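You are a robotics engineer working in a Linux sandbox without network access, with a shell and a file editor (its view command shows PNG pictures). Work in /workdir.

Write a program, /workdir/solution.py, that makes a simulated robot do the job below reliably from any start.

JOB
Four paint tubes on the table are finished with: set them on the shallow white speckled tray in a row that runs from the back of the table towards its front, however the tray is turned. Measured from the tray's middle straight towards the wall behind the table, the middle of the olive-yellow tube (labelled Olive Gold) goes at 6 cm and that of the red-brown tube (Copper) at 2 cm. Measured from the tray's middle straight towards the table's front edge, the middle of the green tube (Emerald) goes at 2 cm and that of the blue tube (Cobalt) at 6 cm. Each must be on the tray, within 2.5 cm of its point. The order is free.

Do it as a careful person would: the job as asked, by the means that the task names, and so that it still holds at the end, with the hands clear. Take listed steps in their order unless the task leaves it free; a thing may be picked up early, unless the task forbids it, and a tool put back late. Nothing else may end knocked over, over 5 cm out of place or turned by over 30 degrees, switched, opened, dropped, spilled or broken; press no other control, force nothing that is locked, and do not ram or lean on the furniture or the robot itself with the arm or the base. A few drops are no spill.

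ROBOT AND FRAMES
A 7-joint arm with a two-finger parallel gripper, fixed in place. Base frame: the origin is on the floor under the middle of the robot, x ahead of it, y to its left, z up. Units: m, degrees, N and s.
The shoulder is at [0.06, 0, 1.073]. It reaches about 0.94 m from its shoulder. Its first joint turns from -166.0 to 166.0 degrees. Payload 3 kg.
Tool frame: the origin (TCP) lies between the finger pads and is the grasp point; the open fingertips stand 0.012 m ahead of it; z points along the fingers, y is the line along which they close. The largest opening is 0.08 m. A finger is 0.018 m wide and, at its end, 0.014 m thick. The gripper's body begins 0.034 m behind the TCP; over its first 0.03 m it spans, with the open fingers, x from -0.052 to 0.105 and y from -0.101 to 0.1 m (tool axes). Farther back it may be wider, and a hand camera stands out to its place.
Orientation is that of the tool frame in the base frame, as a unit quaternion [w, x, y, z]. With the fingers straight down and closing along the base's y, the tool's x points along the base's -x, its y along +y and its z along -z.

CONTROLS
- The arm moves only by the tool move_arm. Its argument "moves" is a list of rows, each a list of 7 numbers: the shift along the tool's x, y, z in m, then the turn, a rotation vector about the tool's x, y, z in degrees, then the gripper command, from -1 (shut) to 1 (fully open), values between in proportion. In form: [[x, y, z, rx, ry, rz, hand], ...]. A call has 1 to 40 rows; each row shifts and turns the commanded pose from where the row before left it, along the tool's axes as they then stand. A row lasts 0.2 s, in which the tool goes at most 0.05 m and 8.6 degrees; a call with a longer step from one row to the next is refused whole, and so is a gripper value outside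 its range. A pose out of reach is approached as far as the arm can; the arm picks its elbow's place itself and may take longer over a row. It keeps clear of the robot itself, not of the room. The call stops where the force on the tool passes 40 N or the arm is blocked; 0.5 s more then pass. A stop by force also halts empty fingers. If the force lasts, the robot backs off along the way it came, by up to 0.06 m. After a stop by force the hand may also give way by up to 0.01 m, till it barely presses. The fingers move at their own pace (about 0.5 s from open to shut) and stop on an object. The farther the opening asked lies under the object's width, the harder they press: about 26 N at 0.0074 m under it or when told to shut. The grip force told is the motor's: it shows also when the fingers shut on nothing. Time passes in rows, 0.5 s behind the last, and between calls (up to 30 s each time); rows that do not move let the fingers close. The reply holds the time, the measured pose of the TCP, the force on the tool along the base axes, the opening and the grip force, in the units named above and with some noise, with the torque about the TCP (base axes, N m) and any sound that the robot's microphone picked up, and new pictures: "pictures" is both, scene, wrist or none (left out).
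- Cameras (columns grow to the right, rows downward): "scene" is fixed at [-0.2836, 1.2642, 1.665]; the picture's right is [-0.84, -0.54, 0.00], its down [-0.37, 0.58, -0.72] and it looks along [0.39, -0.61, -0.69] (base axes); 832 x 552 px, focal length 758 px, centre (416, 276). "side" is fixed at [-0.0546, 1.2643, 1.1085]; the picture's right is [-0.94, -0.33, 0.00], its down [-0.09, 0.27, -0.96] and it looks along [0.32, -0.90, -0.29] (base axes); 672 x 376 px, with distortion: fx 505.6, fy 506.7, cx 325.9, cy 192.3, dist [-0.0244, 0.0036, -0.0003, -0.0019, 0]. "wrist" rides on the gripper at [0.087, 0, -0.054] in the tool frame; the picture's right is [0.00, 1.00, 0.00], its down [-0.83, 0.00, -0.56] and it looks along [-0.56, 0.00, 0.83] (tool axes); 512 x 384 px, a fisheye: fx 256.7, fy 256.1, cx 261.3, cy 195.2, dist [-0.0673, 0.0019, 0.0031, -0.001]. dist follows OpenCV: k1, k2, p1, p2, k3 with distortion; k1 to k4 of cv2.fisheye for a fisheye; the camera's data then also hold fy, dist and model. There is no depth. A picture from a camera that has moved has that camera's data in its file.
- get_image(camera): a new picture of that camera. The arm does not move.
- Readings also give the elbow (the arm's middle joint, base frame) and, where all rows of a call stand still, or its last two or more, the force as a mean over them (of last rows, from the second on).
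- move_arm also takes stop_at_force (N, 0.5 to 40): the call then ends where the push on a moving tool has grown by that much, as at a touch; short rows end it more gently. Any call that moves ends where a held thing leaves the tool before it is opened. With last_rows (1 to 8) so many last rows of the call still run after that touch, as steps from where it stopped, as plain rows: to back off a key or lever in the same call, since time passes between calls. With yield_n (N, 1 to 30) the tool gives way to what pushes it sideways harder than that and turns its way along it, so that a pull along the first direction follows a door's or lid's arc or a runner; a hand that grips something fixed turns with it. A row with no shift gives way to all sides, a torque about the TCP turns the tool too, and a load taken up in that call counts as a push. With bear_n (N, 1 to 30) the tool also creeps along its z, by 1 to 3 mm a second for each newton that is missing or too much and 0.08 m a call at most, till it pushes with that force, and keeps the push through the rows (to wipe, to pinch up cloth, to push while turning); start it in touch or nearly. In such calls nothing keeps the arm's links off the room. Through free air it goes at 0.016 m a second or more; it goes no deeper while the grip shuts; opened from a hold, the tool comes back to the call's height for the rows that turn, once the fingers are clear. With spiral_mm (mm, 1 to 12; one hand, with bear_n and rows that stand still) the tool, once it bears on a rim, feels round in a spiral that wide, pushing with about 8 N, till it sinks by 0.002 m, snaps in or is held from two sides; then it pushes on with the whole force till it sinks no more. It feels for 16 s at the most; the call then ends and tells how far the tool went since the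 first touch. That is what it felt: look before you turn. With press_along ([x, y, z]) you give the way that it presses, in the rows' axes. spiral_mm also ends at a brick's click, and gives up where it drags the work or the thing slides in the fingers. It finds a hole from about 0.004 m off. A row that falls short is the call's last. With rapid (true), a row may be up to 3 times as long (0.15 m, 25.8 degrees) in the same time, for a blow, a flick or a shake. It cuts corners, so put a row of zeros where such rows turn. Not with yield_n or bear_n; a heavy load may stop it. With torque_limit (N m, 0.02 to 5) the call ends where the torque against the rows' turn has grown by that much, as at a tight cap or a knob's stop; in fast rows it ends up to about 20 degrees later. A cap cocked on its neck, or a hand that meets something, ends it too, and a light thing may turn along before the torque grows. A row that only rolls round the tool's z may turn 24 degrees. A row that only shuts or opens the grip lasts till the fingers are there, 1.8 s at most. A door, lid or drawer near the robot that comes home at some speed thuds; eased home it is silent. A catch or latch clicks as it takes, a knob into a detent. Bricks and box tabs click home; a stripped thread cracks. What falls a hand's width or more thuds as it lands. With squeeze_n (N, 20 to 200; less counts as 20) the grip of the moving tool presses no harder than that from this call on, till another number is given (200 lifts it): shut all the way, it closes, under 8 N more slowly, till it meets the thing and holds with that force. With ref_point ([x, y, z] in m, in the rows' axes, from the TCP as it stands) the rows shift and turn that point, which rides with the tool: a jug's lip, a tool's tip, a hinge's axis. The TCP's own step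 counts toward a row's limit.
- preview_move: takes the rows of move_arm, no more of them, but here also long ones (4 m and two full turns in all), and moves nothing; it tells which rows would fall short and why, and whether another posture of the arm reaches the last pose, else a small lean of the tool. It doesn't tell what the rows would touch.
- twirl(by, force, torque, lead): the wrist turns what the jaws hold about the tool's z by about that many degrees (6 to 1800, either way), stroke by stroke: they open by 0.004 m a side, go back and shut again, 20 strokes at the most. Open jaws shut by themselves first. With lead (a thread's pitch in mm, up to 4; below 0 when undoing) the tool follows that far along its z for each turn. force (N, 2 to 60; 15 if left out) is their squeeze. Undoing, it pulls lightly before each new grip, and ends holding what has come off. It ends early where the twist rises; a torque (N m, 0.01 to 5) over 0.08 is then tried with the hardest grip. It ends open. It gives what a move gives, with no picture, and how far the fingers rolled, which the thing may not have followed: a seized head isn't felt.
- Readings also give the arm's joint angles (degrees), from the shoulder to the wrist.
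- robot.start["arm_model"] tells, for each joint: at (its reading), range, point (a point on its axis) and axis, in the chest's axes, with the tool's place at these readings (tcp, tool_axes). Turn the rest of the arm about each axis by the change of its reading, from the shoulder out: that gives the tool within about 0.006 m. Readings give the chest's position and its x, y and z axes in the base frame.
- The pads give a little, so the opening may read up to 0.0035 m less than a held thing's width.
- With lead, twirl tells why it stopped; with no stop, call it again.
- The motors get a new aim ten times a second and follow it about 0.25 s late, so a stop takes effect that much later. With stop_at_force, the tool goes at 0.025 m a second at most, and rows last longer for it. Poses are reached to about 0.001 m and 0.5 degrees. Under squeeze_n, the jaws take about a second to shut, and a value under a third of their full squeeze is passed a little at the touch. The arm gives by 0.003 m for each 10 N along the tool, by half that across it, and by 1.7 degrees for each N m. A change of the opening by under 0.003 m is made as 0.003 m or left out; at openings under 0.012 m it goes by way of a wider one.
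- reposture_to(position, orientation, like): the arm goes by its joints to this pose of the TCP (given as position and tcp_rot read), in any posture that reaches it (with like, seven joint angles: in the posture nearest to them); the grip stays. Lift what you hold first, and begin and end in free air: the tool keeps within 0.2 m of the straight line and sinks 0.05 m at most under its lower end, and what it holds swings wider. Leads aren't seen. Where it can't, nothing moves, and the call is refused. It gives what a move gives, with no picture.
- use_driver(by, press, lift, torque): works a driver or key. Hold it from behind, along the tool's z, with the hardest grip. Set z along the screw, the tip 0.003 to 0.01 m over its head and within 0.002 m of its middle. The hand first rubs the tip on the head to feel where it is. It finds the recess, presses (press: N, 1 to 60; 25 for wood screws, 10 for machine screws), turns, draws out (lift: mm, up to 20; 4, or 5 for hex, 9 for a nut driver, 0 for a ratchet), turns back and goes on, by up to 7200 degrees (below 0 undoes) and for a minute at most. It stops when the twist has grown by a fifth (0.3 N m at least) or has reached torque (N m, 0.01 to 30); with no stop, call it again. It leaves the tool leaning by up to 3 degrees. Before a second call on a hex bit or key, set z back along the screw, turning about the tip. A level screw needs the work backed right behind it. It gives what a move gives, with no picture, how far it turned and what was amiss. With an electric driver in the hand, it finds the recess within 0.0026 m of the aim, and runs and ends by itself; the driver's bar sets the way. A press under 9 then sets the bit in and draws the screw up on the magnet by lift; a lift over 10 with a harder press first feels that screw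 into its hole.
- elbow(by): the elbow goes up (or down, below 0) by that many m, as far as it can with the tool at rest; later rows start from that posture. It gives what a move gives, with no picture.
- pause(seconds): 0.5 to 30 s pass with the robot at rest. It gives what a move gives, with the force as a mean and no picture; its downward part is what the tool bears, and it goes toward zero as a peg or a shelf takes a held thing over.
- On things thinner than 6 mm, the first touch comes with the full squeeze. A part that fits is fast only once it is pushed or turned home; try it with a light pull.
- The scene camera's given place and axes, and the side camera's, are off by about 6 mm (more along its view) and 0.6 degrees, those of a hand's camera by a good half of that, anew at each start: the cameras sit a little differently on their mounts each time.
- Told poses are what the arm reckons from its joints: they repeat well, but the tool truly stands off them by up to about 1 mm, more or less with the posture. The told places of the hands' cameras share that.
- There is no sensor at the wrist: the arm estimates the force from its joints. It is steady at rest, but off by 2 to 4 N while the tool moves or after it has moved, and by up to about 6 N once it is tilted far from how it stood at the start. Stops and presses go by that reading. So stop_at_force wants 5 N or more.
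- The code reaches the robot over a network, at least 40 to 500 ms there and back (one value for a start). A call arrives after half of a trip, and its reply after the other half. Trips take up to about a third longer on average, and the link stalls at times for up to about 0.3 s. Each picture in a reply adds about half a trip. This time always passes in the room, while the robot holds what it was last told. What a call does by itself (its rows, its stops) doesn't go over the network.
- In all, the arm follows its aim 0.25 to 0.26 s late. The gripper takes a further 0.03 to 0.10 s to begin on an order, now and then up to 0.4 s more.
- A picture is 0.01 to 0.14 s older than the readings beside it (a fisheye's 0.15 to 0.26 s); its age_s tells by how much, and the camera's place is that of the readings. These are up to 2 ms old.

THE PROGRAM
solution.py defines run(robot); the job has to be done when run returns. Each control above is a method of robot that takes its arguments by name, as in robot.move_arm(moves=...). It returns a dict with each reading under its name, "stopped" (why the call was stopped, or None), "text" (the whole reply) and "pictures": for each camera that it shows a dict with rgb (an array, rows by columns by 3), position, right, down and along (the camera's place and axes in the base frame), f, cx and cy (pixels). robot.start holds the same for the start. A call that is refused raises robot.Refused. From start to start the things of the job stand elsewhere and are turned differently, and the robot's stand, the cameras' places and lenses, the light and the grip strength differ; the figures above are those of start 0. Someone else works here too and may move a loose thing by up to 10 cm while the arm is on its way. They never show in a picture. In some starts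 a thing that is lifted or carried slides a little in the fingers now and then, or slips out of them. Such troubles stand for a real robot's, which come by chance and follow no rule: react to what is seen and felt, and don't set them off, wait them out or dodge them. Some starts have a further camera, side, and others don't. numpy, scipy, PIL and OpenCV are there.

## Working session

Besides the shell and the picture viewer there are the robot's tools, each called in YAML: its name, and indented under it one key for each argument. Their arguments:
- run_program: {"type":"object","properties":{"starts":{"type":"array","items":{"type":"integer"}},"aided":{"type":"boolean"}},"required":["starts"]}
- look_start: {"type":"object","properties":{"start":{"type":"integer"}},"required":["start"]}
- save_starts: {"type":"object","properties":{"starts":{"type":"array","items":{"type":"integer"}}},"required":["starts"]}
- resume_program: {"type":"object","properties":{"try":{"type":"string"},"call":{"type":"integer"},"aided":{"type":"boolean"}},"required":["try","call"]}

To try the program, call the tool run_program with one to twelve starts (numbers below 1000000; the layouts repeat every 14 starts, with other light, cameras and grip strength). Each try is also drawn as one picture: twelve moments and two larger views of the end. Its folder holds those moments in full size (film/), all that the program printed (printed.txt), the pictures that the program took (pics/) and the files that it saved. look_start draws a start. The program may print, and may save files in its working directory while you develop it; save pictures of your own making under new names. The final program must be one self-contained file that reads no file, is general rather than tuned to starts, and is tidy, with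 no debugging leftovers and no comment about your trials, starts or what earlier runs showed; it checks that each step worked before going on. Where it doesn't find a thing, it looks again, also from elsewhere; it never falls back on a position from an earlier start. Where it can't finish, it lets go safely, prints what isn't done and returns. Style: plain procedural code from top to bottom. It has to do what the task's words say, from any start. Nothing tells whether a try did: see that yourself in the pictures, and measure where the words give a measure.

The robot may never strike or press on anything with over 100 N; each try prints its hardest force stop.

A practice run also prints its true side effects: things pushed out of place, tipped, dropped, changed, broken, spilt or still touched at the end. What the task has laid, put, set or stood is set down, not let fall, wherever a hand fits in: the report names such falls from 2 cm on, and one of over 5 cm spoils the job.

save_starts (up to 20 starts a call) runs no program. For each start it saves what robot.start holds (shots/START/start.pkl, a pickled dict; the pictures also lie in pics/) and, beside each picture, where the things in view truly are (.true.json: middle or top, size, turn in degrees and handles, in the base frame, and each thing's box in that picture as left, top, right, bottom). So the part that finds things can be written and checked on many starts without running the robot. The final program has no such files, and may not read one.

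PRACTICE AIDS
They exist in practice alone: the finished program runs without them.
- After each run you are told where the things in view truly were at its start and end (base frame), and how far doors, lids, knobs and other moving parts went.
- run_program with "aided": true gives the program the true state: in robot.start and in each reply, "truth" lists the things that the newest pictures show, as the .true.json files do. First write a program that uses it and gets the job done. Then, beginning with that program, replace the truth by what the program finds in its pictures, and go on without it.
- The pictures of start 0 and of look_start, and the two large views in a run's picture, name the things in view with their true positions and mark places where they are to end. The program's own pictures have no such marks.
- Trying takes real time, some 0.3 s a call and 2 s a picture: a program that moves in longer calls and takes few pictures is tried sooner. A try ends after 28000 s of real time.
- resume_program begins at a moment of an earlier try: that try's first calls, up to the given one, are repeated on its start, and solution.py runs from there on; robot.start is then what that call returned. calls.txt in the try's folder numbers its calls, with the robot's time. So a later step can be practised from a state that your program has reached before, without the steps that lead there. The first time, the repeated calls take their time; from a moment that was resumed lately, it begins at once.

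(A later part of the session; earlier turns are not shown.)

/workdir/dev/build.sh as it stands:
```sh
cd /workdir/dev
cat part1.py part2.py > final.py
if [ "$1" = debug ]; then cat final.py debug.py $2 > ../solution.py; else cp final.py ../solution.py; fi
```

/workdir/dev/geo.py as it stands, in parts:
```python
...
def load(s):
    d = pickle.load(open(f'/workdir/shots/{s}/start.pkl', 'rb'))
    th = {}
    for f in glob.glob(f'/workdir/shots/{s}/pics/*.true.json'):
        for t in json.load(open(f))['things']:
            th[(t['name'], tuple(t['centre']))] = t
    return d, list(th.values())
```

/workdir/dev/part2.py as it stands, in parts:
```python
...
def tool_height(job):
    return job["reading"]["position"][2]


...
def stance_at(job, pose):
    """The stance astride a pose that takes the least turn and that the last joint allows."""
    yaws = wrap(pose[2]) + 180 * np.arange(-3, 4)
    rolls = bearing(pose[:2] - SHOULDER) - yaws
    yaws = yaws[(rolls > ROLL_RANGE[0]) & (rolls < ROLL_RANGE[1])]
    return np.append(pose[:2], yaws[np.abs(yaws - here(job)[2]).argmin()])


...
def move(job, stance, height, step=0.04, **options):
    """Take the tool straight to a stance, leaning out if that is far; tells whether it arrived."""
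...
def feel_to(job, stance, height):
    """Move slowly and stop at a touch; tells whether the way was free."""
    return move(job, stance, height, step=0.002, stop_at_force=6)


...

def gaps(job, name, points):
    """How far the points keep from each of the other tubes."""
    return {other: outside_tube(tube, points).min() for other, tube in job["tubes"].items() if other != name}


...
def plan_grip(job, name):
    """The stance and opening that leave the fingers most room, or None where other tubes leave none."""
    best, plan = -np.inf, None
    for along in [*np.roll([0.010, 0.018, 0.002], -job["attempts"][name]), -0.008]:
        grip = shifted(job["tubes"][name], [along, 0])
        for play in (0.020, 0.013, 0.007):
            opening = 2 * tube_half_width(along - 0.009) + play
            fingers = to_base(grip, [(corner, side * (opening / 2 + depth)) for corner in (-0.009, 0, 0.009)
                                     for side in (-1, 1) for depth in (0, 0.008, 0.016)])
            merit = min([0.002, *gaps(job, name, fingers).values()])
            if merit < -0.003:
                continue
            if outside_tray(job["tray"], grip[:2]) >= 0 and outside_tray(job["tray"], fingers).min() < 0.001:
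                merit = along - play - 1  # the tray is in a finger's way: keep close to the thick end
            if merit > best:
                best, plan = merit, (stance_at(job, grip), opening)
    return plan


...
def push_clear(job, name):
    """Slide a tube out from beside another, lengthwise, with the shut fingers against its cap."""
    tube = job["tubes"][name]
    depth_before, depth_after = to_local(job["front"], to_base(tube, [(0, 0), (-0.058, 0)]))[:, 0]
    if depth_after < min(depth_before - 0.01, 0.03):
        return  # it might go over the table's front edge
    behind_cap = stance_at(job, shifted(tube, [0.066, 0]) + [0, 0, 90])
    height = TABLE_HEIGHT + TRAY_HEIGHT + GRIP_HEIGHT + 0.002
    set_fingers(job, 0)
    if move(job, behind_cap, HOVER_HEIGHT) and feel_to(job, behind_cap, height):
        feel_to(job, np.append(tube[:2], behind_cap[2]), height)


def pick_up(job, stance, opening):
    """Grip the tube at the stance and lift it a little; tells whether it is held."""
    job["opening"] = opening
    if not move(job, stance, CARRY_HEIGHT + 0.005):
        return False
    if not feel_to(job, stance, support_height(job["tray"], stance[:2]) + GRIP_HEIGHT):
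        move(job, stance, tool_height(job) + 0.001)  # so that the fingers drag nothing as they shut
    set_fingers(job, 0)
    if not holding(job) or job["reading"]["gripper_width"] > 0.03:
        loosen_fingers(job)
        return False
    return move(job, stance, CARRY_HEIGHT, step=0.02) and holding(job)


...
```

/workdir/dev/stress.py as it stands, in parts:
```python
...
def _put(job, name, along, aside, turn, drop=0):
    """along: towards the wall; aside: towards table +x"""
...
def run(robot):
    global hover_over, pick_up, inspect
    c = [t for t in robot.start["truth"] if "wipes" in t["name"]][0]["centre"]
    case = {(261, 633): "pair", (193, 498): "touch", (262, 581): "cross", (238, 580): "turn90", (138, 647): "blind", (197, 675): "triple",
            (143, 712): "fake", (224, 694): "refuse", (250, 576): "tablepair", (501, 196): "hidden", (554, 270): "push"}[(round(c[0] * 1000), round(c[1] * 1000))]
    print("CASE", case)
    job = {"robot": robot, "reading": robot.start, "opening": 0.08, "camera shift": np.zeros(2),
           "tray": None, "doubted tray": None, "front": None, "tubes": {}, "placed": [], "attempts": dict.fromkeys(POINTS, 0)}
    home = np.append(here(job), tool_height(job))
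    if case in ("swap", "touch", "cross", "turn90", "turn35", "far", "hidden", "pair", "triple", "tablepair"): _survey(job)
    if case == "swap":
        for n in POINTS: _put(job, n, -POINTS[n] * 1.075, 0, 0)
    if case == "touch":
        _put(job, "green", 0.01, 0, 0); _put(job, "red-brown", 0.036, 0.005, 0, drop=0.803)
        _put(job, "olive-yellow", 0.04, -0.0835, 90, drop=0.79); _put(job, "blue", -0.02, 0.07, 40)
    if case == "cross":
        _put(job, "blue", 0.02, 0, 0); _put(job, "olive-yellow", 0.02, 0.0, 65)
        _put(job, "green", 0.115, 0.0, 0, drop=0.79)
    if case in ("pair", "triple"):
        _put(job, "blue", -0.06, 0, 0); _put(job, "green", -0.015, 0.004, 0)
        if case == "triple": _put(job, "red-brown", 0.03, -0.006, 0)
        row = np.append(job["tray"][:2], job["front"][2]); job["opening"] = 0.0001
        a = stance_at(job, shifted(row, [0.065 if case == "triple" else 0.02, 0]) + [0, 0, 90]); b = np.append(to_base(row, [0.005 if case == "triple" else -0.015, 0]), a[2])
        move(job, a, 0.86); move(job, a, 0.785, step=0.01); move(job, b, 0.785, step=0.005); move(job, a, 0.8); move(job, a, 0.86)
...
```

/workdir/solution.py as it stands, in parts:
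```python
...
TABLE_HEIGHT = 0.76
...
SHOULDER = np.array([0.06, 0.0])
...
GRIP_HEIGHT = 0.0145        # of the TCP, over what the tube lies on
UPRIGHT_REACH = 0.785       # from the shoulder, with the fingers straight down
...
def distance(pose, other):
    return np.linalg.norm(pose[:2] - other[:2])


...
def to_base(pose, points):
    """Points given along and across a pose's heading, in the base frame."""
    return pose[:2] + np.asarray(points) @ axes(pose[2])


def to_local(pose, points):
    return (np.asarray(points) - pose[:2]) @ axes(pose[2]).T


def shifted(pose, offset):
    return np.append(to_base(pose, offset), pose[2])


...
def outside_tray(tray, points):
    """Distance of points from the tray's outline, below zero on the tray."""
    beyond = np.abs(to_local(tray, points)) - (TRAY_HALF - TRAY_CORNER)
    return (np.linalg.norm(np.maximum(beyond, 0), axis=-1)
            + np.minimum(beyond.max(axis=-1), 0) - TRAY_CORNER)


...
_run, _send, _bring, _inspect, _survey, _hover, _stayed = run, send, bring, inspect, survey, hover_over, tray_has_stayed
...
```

```bash
cd /workdir && python - <<'EOF'
p='dev/part2.py'
s=open(p).read()
s=s.replace('''                merit = along - play - 1  # the tray is in a finger's way: keep close to the thick end
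''','''                merit -= 1  # a finger would stop on the tray
''')
s=s.replace('''def gaps(job, name, points):''','''def safe_to_slide(job, start, end):
    """Whether a tube that is slid from one pose to the other keeps off the table's front edge."""
    depth_before, depth_after = to_local(job["front"], [start[:2], end[:2]])[:, 0]
    return depth_after > min(depth_before - 0.01, 0.03)


def gaps(job, name, points):''')
s=s.replace('''    depth_before, depth_after = to_local(job["front"], to_base(tube, [(0, 0), (-0.058, 0)]))[:, 0]
    if depth_after < min(depth_before - 0.01, 0.03):
        return  # it might go over the table's front edge
''','''    if not safe_to_slide(job, tube, shifted(tube, [-0.058, 0])):
        return
''')
s=s.replace('''def pick_up(job, stance, opening):''','''def rake_clear(job, stance):
    """Draw a tube away from the tray's side with the finger that is over the tray; False if none is."""
    asides = [shifted(stance, [0, across]) for across in (-0.035, 0.035)]
    aside = max(asides, key=lambda pose: outside_tray(job["tray"], pose[:2]))
    gap_before, gap_after = outside_tray(job["tray"], [stance[:2], aside[:2]])
    if 0 <= gap_before < 0.04 and gap_after > gap_before + 0.02 and safe_to_slide(job, stance, aside):
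        feel_to(job, aside, tool_height(job))
        return True
    return False


def pick_up(job, stance, opening):''')
s=s.replace('''        move(job, stance, tool_height(job) + 0.001)  # so that the fingers drag nothing as they shut
''','''        move(job, stance, tool_height(job) + 0.001)  # so that the fingers drag nothing along
        if tool_height(job) > TABLE_HEIGHT + GRIP_HEIGHT + 0.005 and rake_clear(job, stance):
            return False
''')
open(p,'w').write(s)
p='dev/stress.py'
s=open(p).read()
s=s.replace('''(197, 675): "triple",''','''(197, 675): "sides",''').replace('''(224, 694): "refuse", (250, 576): "tablepair"''','''(224, 694): "leans", (250, 576): "slants"''')
s=s.replace('''"pair", "triple", "tablepair"): _survey(job)''','''"pair", "triple", "tablepair", "sides", "leans", "slants"): _survey(job)''')
s=s.replace('''    if case == "cross":''','''    if case == "sides":
        _put(job, "green", 0.03, -0.085, 90, drop=0.79); _put(job, "red-brown", 0.02, 0.088, -90, drop=0.79)
        _put(job, "olive-yellow", 0.12, 0.0, 0, drop=0.79)
    if case == "leans":
        _put(job, "green", 0.03, -0.075, 0, drop=0.79); _put(job, "red-brown", 0.02, 0.075, 10, drop=0.79)
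        _put(job, "olive-yellow", 0.108, 0.0, 80, drop=0.79)
    if case == "slants":
        _put(job, "green", 0.03, -0.085, 55, drop=0.79); _put(job, "red-brown", 0.02, 0.078, -65, drop=0.79)
        _put(job, "olive-yellow", 0.103, 0.0, 5, drop=0.79)
    if case == "cross":''')
open(p,'w').write(s)
EOF
sh dev/build.sh debug stress.py && python -c "import ast;ast.parse(open('solution.py').read())"
```

```text
(no output)
```

run_program:
  starts: [1,2,9,12,13]
  aided: true

```text
start 1: the program ran to its end; ended at 288 s after 141 calls; force stops 0; side effects: none; picture: runs/013_start1/film.png
truly, at the start (base frame, m): paint tube middle [0.011, 0.61, 0.767], turned 90.0 degrees; wipes tub lid middle [0.193, 0.498, 0.765], turned 0.0 degrees; paint tube middle [0.392, 0.603, 0.767], turned 93.0 degrees; paint tube middle [0.011, 0.51, 0.767], turned 90.0 degrees; paint tube middle [0.392, 0.506, 0.767], turned 94.0 degrees; tube cap middle [0.354, 0.503, 0.772], turned 94.0 degrees; tube cap middle [-0.027, 0.51, 0.772], turned 90.0 degrees; tube cap middle [0.354, 0.601, 0.772], turned 93.0 degrees; tube cap middle [-0.027, 0.61, 0.772], turned 90.0 degrees
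truly, at the end (base frame, m): paint tube middle [0.194, 0.56, 0.777], turned 89.0 degrees; wipes tub lid middle [0.193, 0.498, 0.765], turned 0.0 degrees; paint tube middle [0.191, 0.519, 0.777], turned 90.0 degrees; paint tube middle [0.193, 0.473, 0.777], turned 91.0 degrees; paint tube middle [0.192, 0.431, 0.777], turned 89.0 degrees; tube cap middle [0.154, 0.473, 0.782], turned 91.0 degrees; tube cap middle [0.152, 0.519, 0.782], turned 90.0 degrees; tube cap middle [0.156, 0.56, 0.782], turned 89.0 degrees; tube cap middle [0.154, 0.431, 0.782], turned 89.0 degrees
truly, parts that move: mixing flap turns from 0 (shut) to 184 (open) degrees: 184 at the start, 184 to 184 on the way, 184 at the end; paper tin lid turns from 0 (shut) to 150 (open) degrees: -0 at the start, -0 to -0 on the way, -0 at the end
CASE touch
prelude ends 103.1 [([0.109, 0.53, 0.767], 179.0), ([0.193, 0.53, 0.777], 94.0), ([0.187, 0.505, 0.777], 89.0), ([0.259, 0.472, 0.777], 131.0)]
survey True shift [0.0026 0.0014] front [ 0.214  0.412 89.717] ['olive-yellow', 'red-brown', 'green', 'blue']
  bring blue [-0.065 -0.   ] t=124
  hover green True [  0.193   0.504 177.75 ] moved 0.001 (array([ 6.2, -1.2]), np.float64(1.2))
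  bring green [-0.022 -0.   ] t=148
  PUSH
  stop t=160.8 [0.1269, 0.5058, 0.7899] 0.0 [-1.9, -1.0, -0.4] stopped in row 37: the force on the tool
The green tube did not get to its goal in this attempt.
  hover green True [  0.193   0.503 177.75 ] moved 0.001 (array([ 6.4, -1.8]), np.float64(1.2))
  bring green [-0.022 -0.   ] t=168
  PUSH
The green tube did not get to its goal in this attempt.
  bring green [-0.022 -0.   ] t=197
  bring red-brown [0.022 0.   ] t=220
  bring olive-yellow [0.064 0.   ] t=244
  stop t=250.2 [0.1112, 0.5237, 0.7823] 0.029 [-2.2, -0.2, 3.6] stopped in row 22: the force on the tool
The olive-yellow tube did not get to its goal in this attempt.
  bring olive-yellow [0.065 0.   ] t=264
Done: all four tubes lie in their places on the tray.

start 2: the program ran to its end; ended at 333 s after 154 calls; force stops 0; side effects: none; picture: runs/013_start2/film.png
truly, at the start (base frame, m): paint tube middle [0.061, 0.66, 0.767], turned 90.0 degrees; wipes tub lid middle [0.262, 0.581, 0.765], turned 0.0 degrees; paint tube middle [0.442, 0.653, 0.767], turned 93.0 degrees; paint tube middle [0.061, 0.56, 0.767], turned 90.0 degrees; paint tube middle [0.442, 0.556, 0.767], turned 94.0 degrees; tube cap middle [0.023, 0.56, 0.772], turned 90.0 degrees; tube cap middle [0.404, 0.553, 0.772], turned 94.0 degrees; tube cap middle [0.023, 0.66, 0.772], turned 90.0 degrees; tube cap middle [0.404, 0.651, 0.772], turned 93.0 degrees
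truly, at the end (base frame, m): paint tube middle [0.263, 0.646, 0.777], turned 89.0 degrees; wipes tub lid middle [0.263, 0.582, 0.765], turned 0.0 degrees; paint tube middle [0.263, 0.605, 0.777], turned 91.0 degrees; paint tube middle [0.265, 0.562, 0.777], turned 90.0 degrees; paint tube middle [0.264, 0.517, 0.777], turned 92.0 degrees; tube cap middle [0.226, 0.562, 0.782], turned 90.0 degrees; tube cap middle [0.225, 0.604, 0.782], turned 91.0 degrees; tube cap middle [0.224, 0.646, 0.782], turned 89.0 degrees; tube cap middle [0.226, 0.516, 0.782], turned 92.0 degrees
truly, parts that move: mixing flap turns from 0 (shut) to 184 (open) degrees: 184 at the start, 184 to 184 on the way, 184 at the end; paper tin lid turns from 0 (shut) to 150 (open) degrees: -0 at the start, -0 to -0 on the way, -0 at the end
CASE cross
  stop t=63.2 [0.2526, 0.5934, 0.801] 0.0216 [-1.0, 0.1, 0.8] stopped in row 16: the force on the tool
  stop t=64.6 [0.2526, 0.5937, 0.801] 0.0216 [-0.9, -0.4, -0.1] stopped in row 3: the force on the tool 
prelude ends 91.5 [([0.266, 0.585, 0.778], 124.0), ([0.442, 0.653, 0.767], 93.0), ([0.266, 0.698, 0.767], 90.0), ([0.249, 0.608, 0.777], 98.0)]
survey True shift [ 0.0063 -0.0004] front [ 0.271  0.464 89.986] ['red-brown', 'green']
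  bring blue [-0.064  0.   ] t=114
  PUSH
The blue tube did not get to its goal in this attempt.
  bring blue [-0.064  0.   ] t=143
  bring olive-yellow [ 0.064 -0.   ] t=168
  bring green [-0.021 -0.   ] t=192
  stop t=199.0 [0.2547, 0.7005, 0.7824] 0.0354 [-0.3, -1.5, 1.9] stopped in row 22: the force on the tool
The green tube did not get to its goal in this attempt.
  bring green [-0.021 -0.   ] t=214
  stop t=224.8 [0.2472, 0.6379, 0.8141] 0.0 [0.1, 2.4, 1.8] stopped in row 5: the held thing left th
The green tube did not get to its goal in this attempt.
  bring green [-0.021 -0.   ] t=232
  PUSH
The green tube did not get to its goal in this attempt.
  bring green [-0.021 -0.   ] t=261
  stop t=268.1 [0.3147, 0.6934, 0.7824] 0.0416 [0.6, -0.2, 1.5] stopped in row 23: the force on the tool
The green tube did not get to its goal in this attempt.
  bring red-brown [0.021 0.   ] t=281
  bring green [-0.021 -0.   ] t=309
Done: all four tubes lie in their places on the tray.

start 9: the program ran to its end; ended at 461 s after 213 calls; force stops 0; side effects: none; picture: runs/013_start9/film.png
truly, at the start (base frame, m): paint tube middle [0.061, 0.71, 0.767], turned 90.0 degrees; wipes tub lid middle [0.197, 0.675, 0.765], turned 0.0 degrees; paint tube middle [0.442, 0.703, 0.767], turned 93.0 degrees; paint tube middle [0.061, 0.61, 0.767], turned 90.0 degrees; paint tube middle [0.442, 0.606, 0.767], turned 94.0 degrees; tube cap middle [0.404, 0.603, 0.772], turned 94.0 degrees; tube cap middle [0.404, 0.701, 0.772], turned 93.0 degrees
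truly, at the end (base frame, m): paint tube middle [0.206, 0.854, 0.769], turned 89.0 degrees; wipes tub lid middle [0.197, 0.687, 0.765], turned 0.0 degrees; paint tube middle [0.196, 0.707, 0.777], turned 90.0 degrees; paint tube middle [0.195, 0.663, 0.777], turned 88.0 degrees; paint tube middle [0.196, 0.622, 0.777], turned 89.0 degrees; tube cap middle [0.157, 0.707, 0.782], turned 90.0 degrees; tube cap middle [0.157, 0.664, 0.782], turned 88.0 degrees; tube cap middle [0.158, 0.622, 0.782], turned 89.0 degrees; tube cap middle [0.168, 0.854, 0.774], turned 89.0 degrees; half pan middle [0.227, 1.044, 0.769], turned 10.0 degrees; steel ruler middle [-0.14, 0.81, 0.761], turned 2.0 degrees; pencil middle [-0.12, 0.855, 0.763], turned -3.0 degrees; half pan middle [0.246, 1.05, 0.768], turned -2.0 degrees; clear plastic bag middle [0.232, 1.07, 0.77]; half pan middle [0.237, 1.07, 0.769], turned 0.0 degrees; watercolour paper sheet middle [-0.1, 0.945, 0.76], its own corners [[-0.188, 0.879, 0.76], [-0.008, 0.886, 0.76], [-0.012, 1.011, 0.76], [-0.192, 1.004, 0.76]], 100% lying open
truly, parts that move: mixing flap turns from 0 (shut) to 184 (open) degrees: 184 at the start, 184 to 184 on the way, 184 at the end; paper tin lid turns from 0 (shut) to 150 (open) degrees: -0 at the start, -0 to -0 on the way, -0 at the end
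883] 0.0408 [1.6, 0.2, 0.2] stopped in row 8: the force on the tool 
The olive-yellow tube did not get to its goal in this attempt.
  bring olive-yellow [0.064 0.   ] t=301
  stop t=307.5 [0.2017, 0.8035, 0.7876] 0.0428 [-0.9, -0.5, -1.0] stopped in row 20: the force on the tool
  stop t=310.4 [0.2012, 0.8103, 0.7884] 0.0428 [1.5, -2.4, -3.1] stopped in row 6: the force on the tool 
The olive-yellow tube did not get to its goal in this attempt.
  bring olive-yellow [0.064 0.   ] t=321
  stop t=328.0 [0.1916, 0.8031, 0.7869] 0.0418 [1.8, -0.8, -2.9] stopped in row 21: the force on the tool
  stop t=330.9 [0.1922, 0.8112, 0.7885] 0.0416 [1.3, -0.6, -1.5] stopped in row 6: the force on the tool 
The olive-yellow tube did not get to its goal in this attempt.
  bring olive-yellow [0.064 0.   ] t=340
  stop t=346.3 [0.1851, 0.8045, 0.7872] 0.0408 [-0.4, -0.4, -2.0] stopped in row 20: the force on the tool
  stop t=349.6 [0.1851, 0.8135, 0.7884] 0.0408 [0.7, -0.2, -2.1] stopped in row 7: the force on the tool 
The olive-yellow tube did not get to its goal in this attempt.
  bring olive-yellow [0.064 0.   ] t=359
  stop t=365.6 [0.201, 0.8049, 0.7876] 0.0428 [1.9, 0.2, -0.7] stopped in row 20: the force on the tool
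  stop t=368.7 [0.2015, 0.8135, 0.7888] 0.0428 [-0.6, -0.8, 0.1] stopped in row 7: the force on the tool 
The olive-yellow tube did not get to its goal in this attempt.
  bring olive-yellow [0.064 0.   ] t=376
  stop t=383.1 [0.1932, 0.8055, 0.7873] 0.0416 [0.5, -1.0, 0.0] stopped in row 20: the force on the tool
  stop t=386.6 [0.194, 0.8193, 0.7882] 0.0416 [1.6, 0.4, -0.7] stopped in row 9: the force on the tool 
The olive-yellow tube did not get to its goal in this attempt.
  bring olive-yellow [0.064 0.   ] t=394
  stop t=401.1 [0.1862, 0.8112, 0.7883] 0.0408 [0.2, -1.2, -0.8] stopped in row 20: the force on the tool
The olive-yellow tube did not get to its goal in this attempt.
  bring olive-yellow [0.064 0.   ] t=414
  stop t=421.5 [0.2037, 0.8312, 0.7837] 0.0428 [1.4, 0.8, -1.2] stopped in row 21: the force on the tool
The olive-yellow tube did not get to its goal in this attempt.
  bring olive-yellow [0.064 0.   ] t=434
The olive-yellow tube did not get to its goal in this attempt.
  bring olive-yellow [0.064 0.   ] t=444
The olive-yellow tube did not get to its goal in this attempt.
  bring olive-yellow [0.064 0.   ] t=454
The olive-yellow tube did not get to its goal in this attempt.
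Not done. These tubes are not in their places: olive-yellow

start 12: the program ran to its end; ended at 236 s after 117 calls; force stops 0; side effects: none; picture: runs/013_start12/film.png
truly, at the start (base frame, m): paint tube middle [0.011, 0.71, 0.767], turned 90.0 degrees; wipes tub lid middle [0.224, 0.694, 0.765], turned 0.0 degrees; paint tube middle [0.392, 0.703, 0.767], turned 93.0 degrees; paint tube middle [0.011, 0.61, 0.767], turned 90.0 degrees; paint tube middle [0.392, 0.606, 0.767], turned 94.0 degrees; tube cap middle [-0.027, 0.61, 0.772], turned 90.0 degrees; tube cap middle [-0.027, 0.71, 0.772], turned 90.0 degrees; steel ruler middle [-0.19, 0.81, 0.761], turned 2.0 degrees
truly, at the end (base frame, m): paint tube middle [0.222, 0.761, 0.777], turned 90.0 degrees; wipes tub lid middle [0.224, 0.694, 0.765], turned 0.0 degrees; paint tube middle [0.22, 0.716, 0.777], turned 90.0 degrees; paint tube middle [0.224, 0.674, 0.777], turned 90.0 degrees; paint tube middle [0.223, 0.631, 0.777], turned 90.0 degrees; tube cap middle [0.186, 0.675, 0.782], turned 90.0 degrees; tube cap middle [0.182, 0.717, 0.782], turned 90.0 degrees; tube cap middle [0.184, 0.761, 0.782], turned 90.0 degrees; tube cap middle [0.185, 0.631, 0.782], turned 90.0 degrees; half pan middle [0.177, 1.044, 0.769], turned 10.0 degrees; half pan middle [0.196, 1.05, 0.768], turned -2.0 degrees; mixing flap middle [0.431, 1.009, 0.773], turned to 184.0 degrees (shut 0.0, open 184.0); clear plastic bag middle [0.182, 1.07, 0.77]; half pan middle [0.187, 1.07, 0.769], turned 0.0 degrees; half pan middle [0.166, 1.087, 0.769], turned 30.0 degrees; half pan middle [0.383, 1.06, 0.77], turned -3.0 degrees
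truly, parts that move: mixing flap turns from 0 (shut) to 184 (open) degrees: 184 at the start, 184 to 184 on the way, 184 at the end; paper tin lid turns from 0 (shut) to 150 (open) degrees: -0 at the start, -0 to -0 on the way, -0 at the end
CASE leans
prelude ends 82.1 [([0.227, 0.806, 0.775], 168.0), ([0.306, 0.715, 0.774], 101.0), ([0.14, 0.727, 0.773], 91.0), ([0.392, 0.606, 0.767], 94.0)]
survey True shift [-0.0023 -0.0008] front [ 0.24   0.513 90.152] ['red-brown', 'olive-yellow', 'blue', 'green']
  bring blue [-0.065  0.   ] t=106
  bring green [-0.021  0.   ] t=133
  hover red-brown True [  0.312   0.716 192.   ] moved 0.004 (array([ 5.7, -0.2]), np.float64(-1.0))
  bring red-brown [ 0.021 -0.   ] t=159
  hover olive-yellow True [2.29e-01 8.15e-01 2.55e+02] moved 0.004 (array([ 7.4, -0.3]), np.float64(3.0))
  bring olive-yellow [ 0.065 -0.   ] t=186
  stop t=193.0 [0.2302, 0.8236, 0.7773] 0.0441 [0.7, 1.6, 0.6] stopped in row 24: the force on the tool
  stop t=206.9 [0.2321, 0.7634, 0.7971] 0.0105 [2.2, 1.5, 12.4] stopped in row 17: the force on the tool
  stop t=208.3 [0.2319, 0.7605, 0.825] 0.0 [0.1, 1.1, -0.8] stopped in row 3: the held thing left th
The olive-yellow tube did not get to its goal in this attempt.
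  bring olive-yellow [ 0.065 -0.   ] t=214
Done: all four tubes lie in their places on the tray.

start 13: the program ran to its end; ended at 325 s after 130 calls; force stops 0; side effects: none; picture: runs/013_start13/film.png
truly, at the start (base frame, m): paint tube middle [0.061, 0.66, 0.767], turned 90.0 degrees; wipes tub lid middle [0.25, 0.576, 0.765], turned 0.0 degrees; paint tube middle [0.442, 0.653, 0.767], turned 93.0 degrees; paint tube middle [0.061, 0.56, 0.767], turned 90.0 degrees; paint tube middle [0.442, 0.556, 0.767], turned 94.0 degrees; tube cap middle [0.023, 0.56, 0.772], turned 90.0 degrees; tube cap middle [0.023, 0.66, 0.772], turned 90.0 degrees; tube cap middle [0.404, 0.553, 0.772], turned 94.0 degrees
truly, at the end (base frame, m): paint tube middle [0.253, 0.641, 0.777], turned 90.0 degrees; wipes tub lid middle [0.25, 0.576, 0.765], turned 0.0 degrees; paint tube middle [0.253, 0.598, 0.777], turned -89.0 degrees; paint tube middle [0.25, 0.553, 0.777], turned 89.0 degrees; paint tube middle [0.249, 0.512, 0.777], turned 89.0 degrees; tube cap middle [0.291, 0.598, 0.782], turned -89.0 degrees; tube cap middle [0.212, 0.554, 0.782], turned 89.0 degrees; tube cap middle [0.214, 0.641, 0.782], turned 90.0 degrees; tube cap middle [0.211, 0.513, 0.782], turned 89.0 degrees
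truly, parts that move: mixing flap turns from 0 (shut) to 184 (open) degrees: 184 at the start, 184 to 184 on the way, 184 at the end; paper tin lid turns from 0 (shut) to 150 (open) degrees: -0 at the start, -0 to -0 on the way, -0 at the end
CASE slants
prelude ends 98.2 [([0.252, 0.688, 0.768], 92.0), ([0.338, 0.602, 0.768], -168.0), ([0.161, 0.615, 0.767], 169.0), ([0.442, 0.556, 0.767], 94.0)]
survey True shift [0.0008 0.0002] front [ 0.285  0.462 89.889] ['red-brown', 'blue', 'green', 'olive-yellow']
  bring blue [-0.064 -0.   ] t=126
  bring green [-0.022 -0.   ] t=159
  stop t=166.0 [0.162, 0.6063, 0.782] 0.042 [-2.5, -0.4, 2.5] stopped in row 22: the force on the tool
The green tube did not get to its goal in this attempt.
  bring green [-0.022 -0.   ] t=184
  bring red-brown [0.022 0.   ] t=218
  stop t=226.2 [0.3425, 0.5946, 0.782] 0.042 [-1.6, -1.1, 1.5] stopped in row 22: the force on the tool
The red-brown tube did not get to its goal in this attempt.
  bring red-brown [0.022 0.   ] t=243
  bring olive-yellow [0.064 0.   ] t=276
  stop t=283.2 [0.2412, 0.6868, 0.7818] 0.042 [-0.4, 1.0, 1.4] stopped in row 22: the force on the tool
The olive-yellow tube did not get to its goal in this attempt.
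  bring olive-yellow [0.064 0.   ] t=298
Done: all four tubes lie in their places on the tray.
```

```bash
cd /workdir && cut -c1-170 runs/013_start9/printed.txt | head -32; tail -32 runs/013_start9/calls.txt | cut -c1-260
```

```text
CASE sides
  hover olive-yellow True [5.50e-02 7.12e-01 1.77e+02] moved 0.004 (array([-6.2, -1.5]), np.float64(0.0))
prelude ends 96.6 [([0.202, 0.797, 0.769], 90.0), ([0.28, 0.7, 0.767], 179.0), ([0.109, 0.709, 0.767], 171.0), ([0.442, 0.606, 0.767], 94.0)]
survey True shift [ 0.0025 -0.002 ] front [ 0.216  0.507 89.866] ['olive-yellow', 'red-brown', 'green', 'blue']
  bring blue [-0.064 -0.   ] t=125
  bring green [-0.022 -0.   ] t=155
  stop t=162.2 [0.1061, 0.6972, 0.7819] 0.042 [-0.4, 0.0, -0.7] stopped in row 21: the force on the tool
The green tube did not get to its goal in this attempt.
  bring green [-0.022 -0.   ] t=178
  bring red-brown [0.022 0.   ] t=209
  stop t=216.7 [0.2785, 0.6894, 0.782] 0.0418 [1.3, 0.9, 0.9] stopped in row 22: the force on the tool
The red-brown tube did not get to its goal in this attempt.
  bring red-brown [0.022 0.   ] t=233
  bring olive-yellow [0.064 0.   ] t=264
  stop t=271.1 [0.1905, 0.7962, 0.7857] 0.0418 [0.7, -1.6, -1.0] stopped in row 22: the force on the tool
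  stop t=274.9 [0.1924, 0.811, 0.7885] 0.0416 [2.4, -1.8, -0.4] stopped in row 10: the force on the tool
  TRAY MOVED 274.9 [0.199, 0.676, 0.765] [0.197, 0.686, 0.765] -1.0 [0.1924, 0.811, 0.7885]
The olive-yellow tube did not get to its goal in this attempt.
  bring olive-yellow [0.064 0.   ] t=283
  stop t=289.7 [0.1835, 0.8023, 0.7865] 0.0408 [2.2, 0.6, 0.7] stopped in row 21: the force on the tool
  stop t=292.9 [0.1849, 0.812, 0.7883] 0.0408 [1.6, 0.2, 0.2] stopped in row 8: the force on the tool 
The olive-yellow tube did not get to its goal in this attempt.
  bring olive-yellow [0.064 0.   ] t=301
  stop t=307.5 [0.2017, 0.8035, 0.7876] 0.0428 [-0.9, -0.5, -1.0] stopped in row 20: the force on the tool
  stop t=310.4 [0.2012, 0.8103, 0.7884] 0.0428 [1.5, -2.4, -3.1] stopped in row 6: the force on the tool 
The olive-yellow tube did not get to its goal in this attempt.
  bring olive-yellow [0.064 0.   ] t=321
  stop t=328.0 [0.1916, 0.8031, 0.7869] 0.0418 [1.8, -0.8, -2.9] stopped in row 21: the force on the tool
  stop t=330.9 [0.1922, 0.8112, 0.7885] 0.0416 [1.3, -0.6, -1.5] stopped in row 6: the force on the tool 
The olive-yellow tube did not get to its goal in this attempt.
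  bring olive-yellow [0.064 0.   ] t=340
  stop t=346.3 [0.1851, 0.8045, 0.7872] 0.0408 [-0.4, -0.4, -2.0] stopped in row 20: the force on the tool
182 406.2 s move_arm
183 407.8 s move_arm
184 409.6 s move_arm
185 410.6 s move_arm
186 413.3 s move_arm
187 414.3 s move_arm
188 416.4 s move_arm
189 421.5 s move_arm
190 422.5 s move_arm
191 423.9 s move_arm
192 425.3 s move_arm
193 426.9 s move_arm
194 428.6 s move_arm
195 429.6 s move_arm
196 432.7 s move_arm
197 433.6 s move_arm
198 435.8 s move_arm
199 436.9 s move_arm
200 438.7 s move_arm
201 439.7 s move_arm
202 442.6 s move_arm
203 443.6 s move_arm
204 445.6 s move_arm
205 446.6 s move_arm
206 448.7 s move_arm
207 449.7 s move_arm
208 452.7 s move_arm
209 453.6 s move_arm
210 455.7 s move_arm
211 456.7 s move_arm
212 459.3 s move_arm
213 460.3 s move_arm
```

View /workdir/runs/013_start9/film.png

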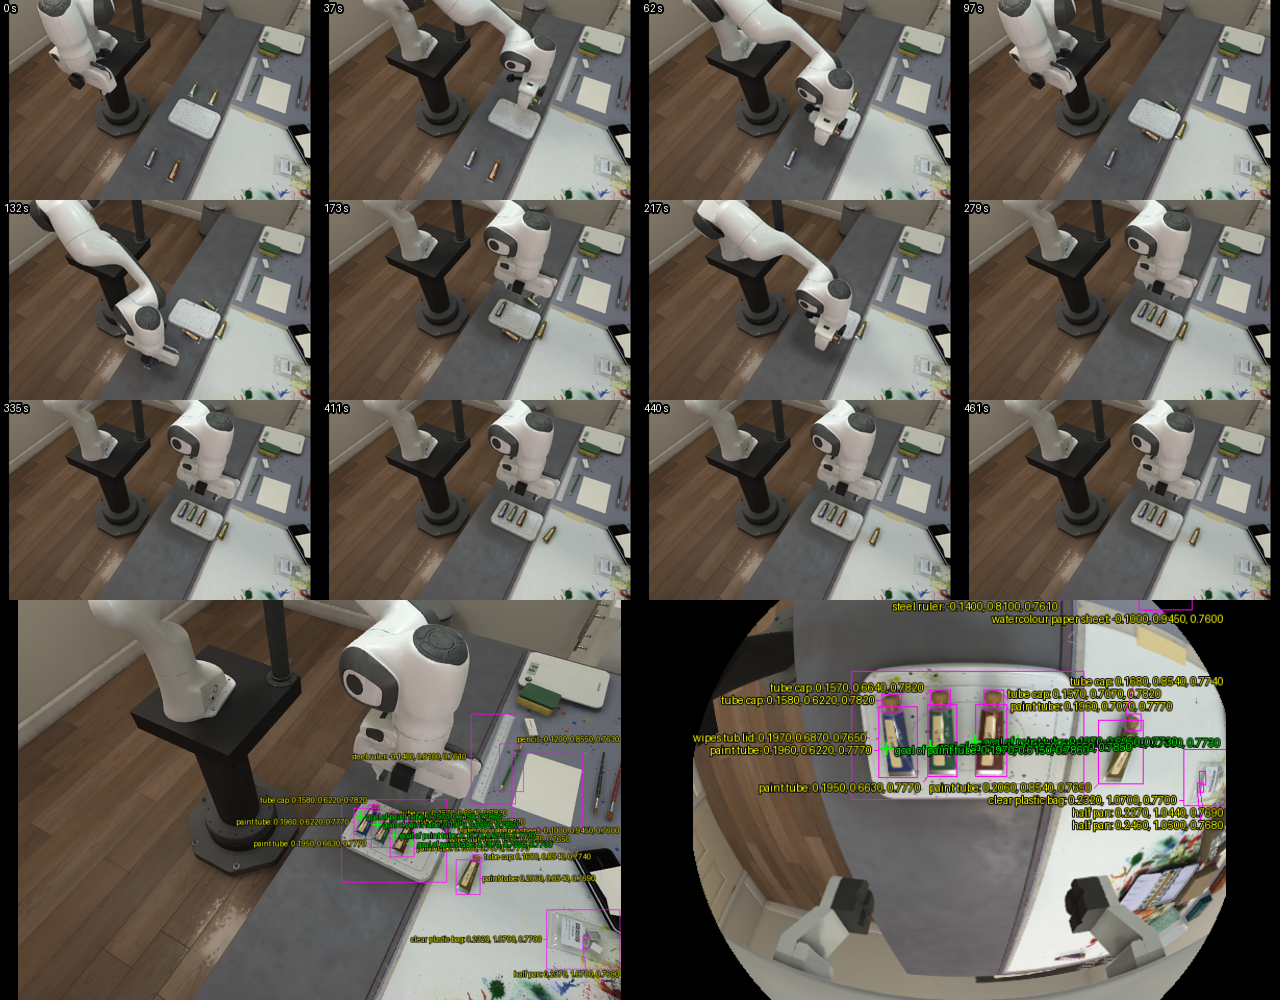

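```bash
cd /workdir && python - <<'EOF'
p='dev/part2.py'
s=open(p).read()
s=s.replace('''    """Whether a tube that is slid from one pose to the other keeps off the table's front edge."""
    depth_before, depth_after = to_local(job["front"], [start[:2], end[:2]])[:, 0]
    return depth_after > min(depth_before - 0.01, 0.03)
''','''    """Whether a tube that is slid so stays off the table's front edge and within reach."""
    depth_before, depth_after = to_local(job["front"], [start[:2], end[:2]])[:, 0]
    return (depth_after > min(depth_before - 0.01, 0.03)
            and distance(end, SHOULDER) < max(distance(start, SHOULDER) + 0.02, UPRIGHT_REACH))


def away_from_tray(job, pose):
    """The pose shifted across its heading, to the side that is farther from the tray."""
    return max((shifted(pose, [0, across]) for across in (-0.035, 0.035)),
               key=lambda aside: outside_tray(job["tray"], aside[:2]))
''')
s=s.replace('''    """The stance and opening that leave the fingers most room, or None where other tubes leave none."""''',
'''    """The stance and opening that leave the fingers most room, or None where there is none."""''')
s=s.replace('''            if merit < -0.003:
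                continue
            if outside_tray(job["tray"], grip[:2]) >= 0 and outside_tray(job["tray"], fingers).min() < 0.001:
                merit -= 1  # a finger would stop on the tray
            if merit > best:
                best, plan = merit, (stance_at(job, grip), opening)
''','''            if merit < -0.003:
                continue
            if outside_tray(job["tray"], fingers).min() < 0 <= outside_tray(job["tray"], grip[:2]):
                # A finger will stop on the tray, so the tube may have to be raked clear.
                merit -= 1 if safe_to_slide(job, grip, away_from_tray(job, grip)) else np.inf
            if merit > best:
                best, plan = merit, (stance_at(job, grip), opening)
''')
s=s.replace('''    """Slide a tube out from beside another, lengthwise, with the shut fingers against its cap."""''',
'''    """Slide a tube out of a tight place, lengthwise, with the shut fingers against its cap."""''')
s=s.replace('''    """Draw a tube away from the tray's side with the finger that is over the tray; False if none is."""
    asides = [shifted(stance, [0, across]) for across in (-0.035, 0.035)]
    aside = max(asides, key=lambda pose: outside_tray(job["tray"], pose[:2]))
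''','''    """Draw a tube that lies along the tray's side away from it; tells whether it lay so."""
    aside = away_from_tray(job, stance)
''')
open(p,'w').write(s)
EOF
sh dev/build.sh debug stress.py && python -c "import ast;ast.parse(open('solution.py').read())"
```

```text
(no output)
```

run_program:
  starts: [9,23]
  aided: true

```text
start 9: the program ran to its end; ended at 434 s after 190 calls; force stops 0; side effects: none; picture: runs/014_start9/film.png
truly, at the start (base frame, m): paint tube middle [0.061, 0.71, 0.767], turned 90.0 degrees; wipes tub lid middle [0.197, 0.675, 0.765], turned 0.0 degrees; paint tube middle [0.442, 0.703, 0.767], turned 93.0 degrees; paint tube middle [0.061, 0.61, 0.767], turned 90.0 degrees; paint tube middle [0.442, 0.606, 0.767], turned 94.0 degrees; tube cap middle [0.404, 0.603, 0.772], turned 94.0 degrees; tube cap middle [0.404, 0.701, 0.772], turned 93.0 degrees
truly, at the end (base frame, m): paint tube middle [0.318, 0.826, 0.769], turned 57.0 degrees; wipes tub lid middle [0.198, 0.676, 0.765], turned 0.0 degrees; paint tube middle [0.197, 0.698, 0.777], turned 90.0 degrees; paint tube middle [0.197, 0.653, 0.777], turned 89.0 degrees; paint tube middle [0.198, 0.611, 0.777], turned 89.0 degrees; tube cap middle [0.158, 0.654, 0.782], turned 89.0 degrees; tube cap middle [0.159, 0.698, 0.782], turned 90.0 degrees; tube cap middle [0.159, 0.612, 0.782], turned 89.0 degrees; tube cap middle [0.285, 0.847, 0.774], turned 57.0 degrees; steel ruler middle [-0.14, 0.81, 0.761], turned 2.0 degrees; half pan middle [0.227, 1.044, 0.769], turned 10.0 degrees; pencil middle [-0.12, 0.855, 0.763], turned -3.0 degrees; half pan middle [0.246, 1.05, 0.768], turned -2.0 degrees; clear plastic bag middle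 [0.232, 1.07, 0.77]; half pan middle [0.237, 1.07, 0.769], turned 0.0 degrees; watercolour paper sheet middle [-0.1, 0.945, 0.76], its own corners [[-0.188, 0.879, 0.76], [-0.008, 0.886, 0.76], [-0.012, 1.011, 0.76], [-0.192, 1.004, 0.76]], 100% lying open
truly, parts that move: mixing flap turns from 0 (shut) to 184 (open) degrees: 184 at the start, 184 to 184 on the way, 184 at the end; paper tin lid turns from 0 (shut) to 150 (open) degrees: -0 at the start, -0 to -0 on the way, -0 at the end
: the force on the tool
The red-brown tube did not get to its goal in this attempt.
  bring red-brown [ 0.022 -0.   ] t=230
  bring olive-yellow [ 0.064 -0.   ] t=262
  PUSH
The olive-yellow tube did not get to its goal in this attempt.
  bring olive-yellow [ 0.064 -0.   ] t=292
  PUSH
The olive-yellow tube did not get to its goal in this attempt.
  bring olive-yellow [ 0.064 -0.   ] t=323
  stop t=330.3 [0.3083, 0.7968, 0.7807] 0.043 [0.2, 0.3, -0.8] stopped in row 24: the force on the tool
  stop t=332.6 [0.3085, 0.7973, 0.7824] 0.0 [2.4, 0.9, -3.0] stopped in row 2: the held thing left th
The olive-yellow tube did not get to its goal in this attempt.
  hover olive-yellow True [  0.312   0.829 147.   ] moved 0.009 (array([-6.4, -0.4]), np.float64(0.0))
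  bring olive-yellow [ 0.064 -0.   ] t=348
The olive-yellow tube did not get to its goal in this attempt.
  hover olive-yellow True [  0.312   0.828 147.   ] moved 0.006 (array([-6.7, -1.4]), np.float64(0.0))
  bring olive-yellow [ 0.064 -0.   ] t=358
The olive-yellow tube did not get to its goal in this attempt.
  hover olive-yellow True [  0.312   0.829 147.   ] moved 0.006 (array([-6.6, -1.3]), np.float64(0.0))
  bring olive-yellow [ 0.064 -0.   ] t=368
The olive-yellow tube did not get to its goal in this attempt.
  hover olive-yellow True [  0.311   0.828 147.   ] moved 0.006 (array([-6.7, -1.8]), np.float64(0.0))
  bring olive-yellow [ 0.064 -0.   ] t=378
The olive-yellow tube did not get to its goal in this attempt.
  bring olive-yellow [ 0.064 -0.   ] t=388
The olive-yellow tube did not get to its goal in this attempt.
  hover olive-yellow True [  0.312   0.828 147.   ] moved 0.006 (array([-6.3, -1.7]), np.float64(0.0))
  bring olive-yellow [ 0.064 -0.   ] t=398
The olive-yellow tube did not get to its goal in this attempt.
  hover olive-yellow True [  0.312   0.829 147.   ] moved 0.006 (array([-6.9, -1.3]), np.float64(0.0))
  bring olive-yellow [ 0.064 -0.   ] t=408
The olive-yellow tube did not get to its goal in this attempt.
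  hover olive-yellow True [  0.312   0.828 147.   ] moved 0.006 (array([-6.1, -1.5]), np.float64(0.0))
  bring olive-yellow [ 0.064 -0.   ] t=418
The olive-yellow tube did not get to its goal in this attempt.
  hover olive-yellow True [  0.312   0.829 147.   ] moved 0.006 (array([-6.5, -1. ]), np.float64(0.0))
  bring olive-yellow [ 0.064 -0.   ] t=428
The olive-yellow tube did not get to its goal in this attempt.
Not done. These tubes are not in their places: olive-yellow

start 23: the program ran to its end; ended at 329 s after 153 calls; force stops 0; side effects: none; picture: runs/014_start23/film.png
truly, at the start (base frame, m): paint tube middle [0.061, 0.71, 0.767], turned 90.0 degrees; wipes tub lid middle [0.197, 0.675, 0.765], turned 0.0 degrees; paint tube middle [0.442, 0.703, 0.767], turned 93.0 degrees; paint tube middle [0.061, 0.61, 0.767], turned 90.0 degrees; paint tube middle [0.442, 0.606, 0.767], turned 94.0 degrees; tube cap middle [0.023, 0.61, 0.772], turned 90.0 degrees; tube cap middle [0.404, 0.603, 0.772], turned 94.0 degrees
truly, at the end (base frame, m): paint tube middle [0.202, 0.739, 0.777], turned 90.0 degrees; wipes tub lid middle [0.198, 0.674, 0.765], turned 0.0 degrees; paint tube middle [0.196, 0.694, 0.777], turned -91.0 degrees; paint tube middle [0.204, 0.652, 0.777], turned 89.0 degrees; paint tube middle [0.196, 0.61, 0.777], turned 90.0 degrees; tube cap middle [0.166, 0.653, 0.782], turned 89.0 degrees; tube cap middle [0.235, 0.694, 0.782], turned -91.0 degrees; tube cap middle [0.164, 0.739, 0.782], turned 90.0 degrees; tube cap middle [0.157, 0.61, 0.782], turned 90.0 degrees; steel ruler middle [-0.14, 0.81, 0.761], turned 2.0 degrees; pencil middle [-0.12, 0.855, 0.763], turned -3.0 degrees; half pan middle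 [0.227, 1.044, 0.769], turned 10.0 degrees; half pan middle [0.246, 1.05, 0.768], turned -2.0 degrees; clear plastic bag middle [0.232, 1.07, 0.77]; half pan middle [0.237, 1.07, 0.769], turned 0.0 degrees; watercolour paper sheet middle [-0.1, 0.945, 0.76], its own corners [[-0.188, 0.879, 0.76], [-0.008, 0.886, 0.76], [-0.012, 1.011, 0.76], [-0.192, 1.004, 0.76]], 100% lying open
truly, parts that move: mixing flap turns from 0 (shut) to 184 (open) degrees: 184 at the start, 184 to 184 on the way, 184 at the end; paper tin lid turns from 0 (shut) to 150 (open) degrees: -0 at the start, -0 to -0 on the way, -0 at the end
CASE sides
  stop t=47.7 [0.4305, 0.7029, 0.7743] 0.0417 [0.3, -0.2, 2.0] stopped in row 23: the force on the tool
  hover olive-yellow True [5.500e-02 7.110e-01 1.785e+02] moved 0.005 (array([-7.1, -0.9]), np.float64(-0.5))
prelude ends 84.7 [([0.205, 0.789, 0.768], 89.0), ([0.284, 0.689, 0.767], -179.0), ([0.114, 0.702, 0.767], 179.0), ([0.442, 0.606, 0.767], 94.0)]
survey True shift [-0.      0.0051] front [ 0.249  0.509 89.816] ['olive-yellow', 'green', 'red-brown', 'blue']
  bring blue [-0.064  0.   ] t=109
  stop t=118.4 [0.431, 0.6064, 0.8154] 0.0 [-1.4, -0.4, 0.8] stopped in row 3: the held thing left th
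The blue tube did not get to its goal in this attempt.
  bring blue [-0.064  0.   ] t=126
  hover green True [1.110e-01 7.030e-01 2.685e+02] moved 0.000 (array([0.8, 3.3]), np.float64(0.5))
  bring green [-0.021  0.   ] t=154
  stop t=160.3 [0.1097, 0.6932, 0.7826] 0.0426 [-0.6, -0.2, 0.7] stopped in row 23: the force on the tool
The green tube did not get to its goal in this attempt.
  bring green [-0.021  0.   ] t=175
  hover red-brown True [  0.281   0.689 270.75 ] moved 0.002 (array([0.5, 3.3]), np.float64(0.2))
  bring red-brown [ 0.021 -0.   ] t=203
  stop t=209.3 [0.2811, 0.679, 0.7827] 0.042 [0.5, -1.4, 1.4] stopped in row 22: the force on the tool
The red-brown tube did not get to its goal in this attempt.
  bring red-brown [ 0.021 -0.   ] t=224
  hover olive-yellow True [  0.199   0.788 179.25 ] moved 0.004 (array([-5.9, -1.2]), np.float64(-0.2))
  bring olive-yellow [ 0.064 -0.   ] t=251
  PUSH
The olive-yellow tube did not get to its goal in this attempt.
  hover olive-yellow True [  0.248   0.787 179.25 ] moved 0.005 (array([-7.5, -1.2]), np.float64(-0.2))
  bring olive-yellow [ 0.064 -0.   ] t=280
  PUSH
The olive-yellow tube did not get to its goal in this attempt.
  hover olive-yellow True [  0.299   0.786 179.25 ] moved 0.006 (array([-6.5, -0.9]), np.float64(-0.2))
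  bring olive-yellow [ 0.064 -0.   ] t=308
  stop t=325.1 [0.1938, 0.7397, 0.7877] 0.0216 [-0.5, -0.2, 0.1] stopped in row 17: the force on the tool
Done: all four tubes lie in their places on the tray.
```

```bash
cd /workdir && python - <<'EOF'
import pickle, numpy as np
s=pickle.load(open('shots/9/start.pkl','rb'))
am=s['arm_model']
print(am if not isinstance(am,dict) else {k:(v if k!='joints' else None) for k,v in am.items()})
if isinstance(am,dict):
    for j in am.get('joints',[]): print(j)
L=pickle.load(open('runs/014_start9/log.pkl','rb'))
for k,r in L[1:]:
    p=np.array(r['position']); d=np.hypot(p[0]-0.06,p[1])
    if d>0.77: print(round(r['time']), p, round(d,3), r['joint angles'])
EOF
```

```text
{'at': [47.26, -4.45, 0.26, 132.34, 0.03, 52.11, 47.47], 'range': [[-164.0, 164.0], [-99.0, 99.0], [-164.0, 164.0], [6.0, 174.0], [-164.0, 164.0], [-33.0, 179.0], [-209.0, 119.0]], 'point': [[0.06, 0.0, 0.0], [0.06, 0.0, 0.0], [0.0434, -0.018, 0.315], [0.0989, 0.0426, 0.3215], [0.3378, 0.3035, 0.1508], [0.3378, 0.3035, 0.1508], [0.3973, 0.3684, 0.0438]], 'axis': [[0.0, 0.0, 1.0], [-0.7345, 0.6787, 0.0], [-0.0527, -0.057, 0.997], [-0.7375, 0.6754, -0.0003], [0.5332, 0.5819, -0.6141], [-0.7373, 0.6756, 0.0001], [0.0, 0.0001, -1.0]], 'slides': [False, False, False, False, False, False, False], 'tcp': [0.3973, 0.3684, -0.0562], 'tool_axes': [[-1.0, -0.0005, 0.0], [-0.0005, 1.0, 0.0001], [0.0, 0.0001, -1.0]]}
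46 [0.4664 0.7179 0.8584] 0.825 [55.6, 63.0, 9.0, 54.3, -9.9, 52.1, 60.0]
48 [0.4645 0.7027 0.8605] 0.811 [55.2, 61.5, 8.9, 55.5, -9.4, 56.1, 60.7]
262 [0.2223 0.8011 0.8602] 0.817 [68.9, 63.1, 17.8, 54.7, -18.6, 55.1, 89.8]
292 [0.281  0.7991 0.8598] 0.829 [65.1, 64.3, 17.5, 53.7, -18.9, 51.7, 85.9]
323 [0.3376 0.7987 0.8591] 0.846 [63.0, 66.8, 15.4, 49.9, -17.3, 48.8, 79.7]
345 [0.2892 0.8239 0.8694] 0.855 [66.6, 79.5, 30.1, 26.2, -31.8, 63.5, -51.1]
348 [0.289  0.8245 0.8677] 0.856 [66.8, 79.6, 29.5, 26.2, -31.2, 63.0, -53.5]
358 [0.2841 0.8246 0.8707] 0.855 [66.7, 80.2, 32.8, 25.3, -34.5, 64.3, -70.2]
368 [0.2834 0.8253 0.8709] 0.855 [68.3, 79.2, 25.4, 25.5, -26.7, 63.5, -71.5]
378 [0.2838 0.8244 0.87  ] 0.854 [72.2, 79.7, 11.4, 22.7, -12.1, 63.9, -74.1]
388 [0.2838 0.8248 0.8698] 0.855 [72.7, 78.6, 8.4, 24.6, -8.8, 62.9, -74.6]
398 [0.2845 0.8246 0.87  ] 0.855 [72.2, 75.2, 8.2, 30.9, -8.5, 60.0, -74.0]
408 [0.2854 0.8254 0.8674] 0.856 [72.4, 77.5, 8.2, 27.1, -8.6, 61.3, -74.0]
418 [0.2841 0.8257 0.8704] 0.856 [73.5, 77.8, 4.7, 25.8, -4.9, 62.0, -75.0]
428 [0.2859 0.8254 0.87  ] 0.856 [74.0, 77.0, 2.6, 27.3, -3.0, 61.3, -75.2]
```

```bash
cd /workdir && sh dev/build.sh && awk 'length>110{print FILENAME": "FNR": "length}' solution.py; python -m pyflakes solution.py 2>&1 | head; grep -n "truth\|open(\|pickle\|debug" solution.py; wc -l solution.py; md5sum solution.py
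```

```text
solution.py: 600: 113
python3.13: No module named pyflakes
735 solution.py
767ff9e064c09186350c4631e84e2443  solution.py
```

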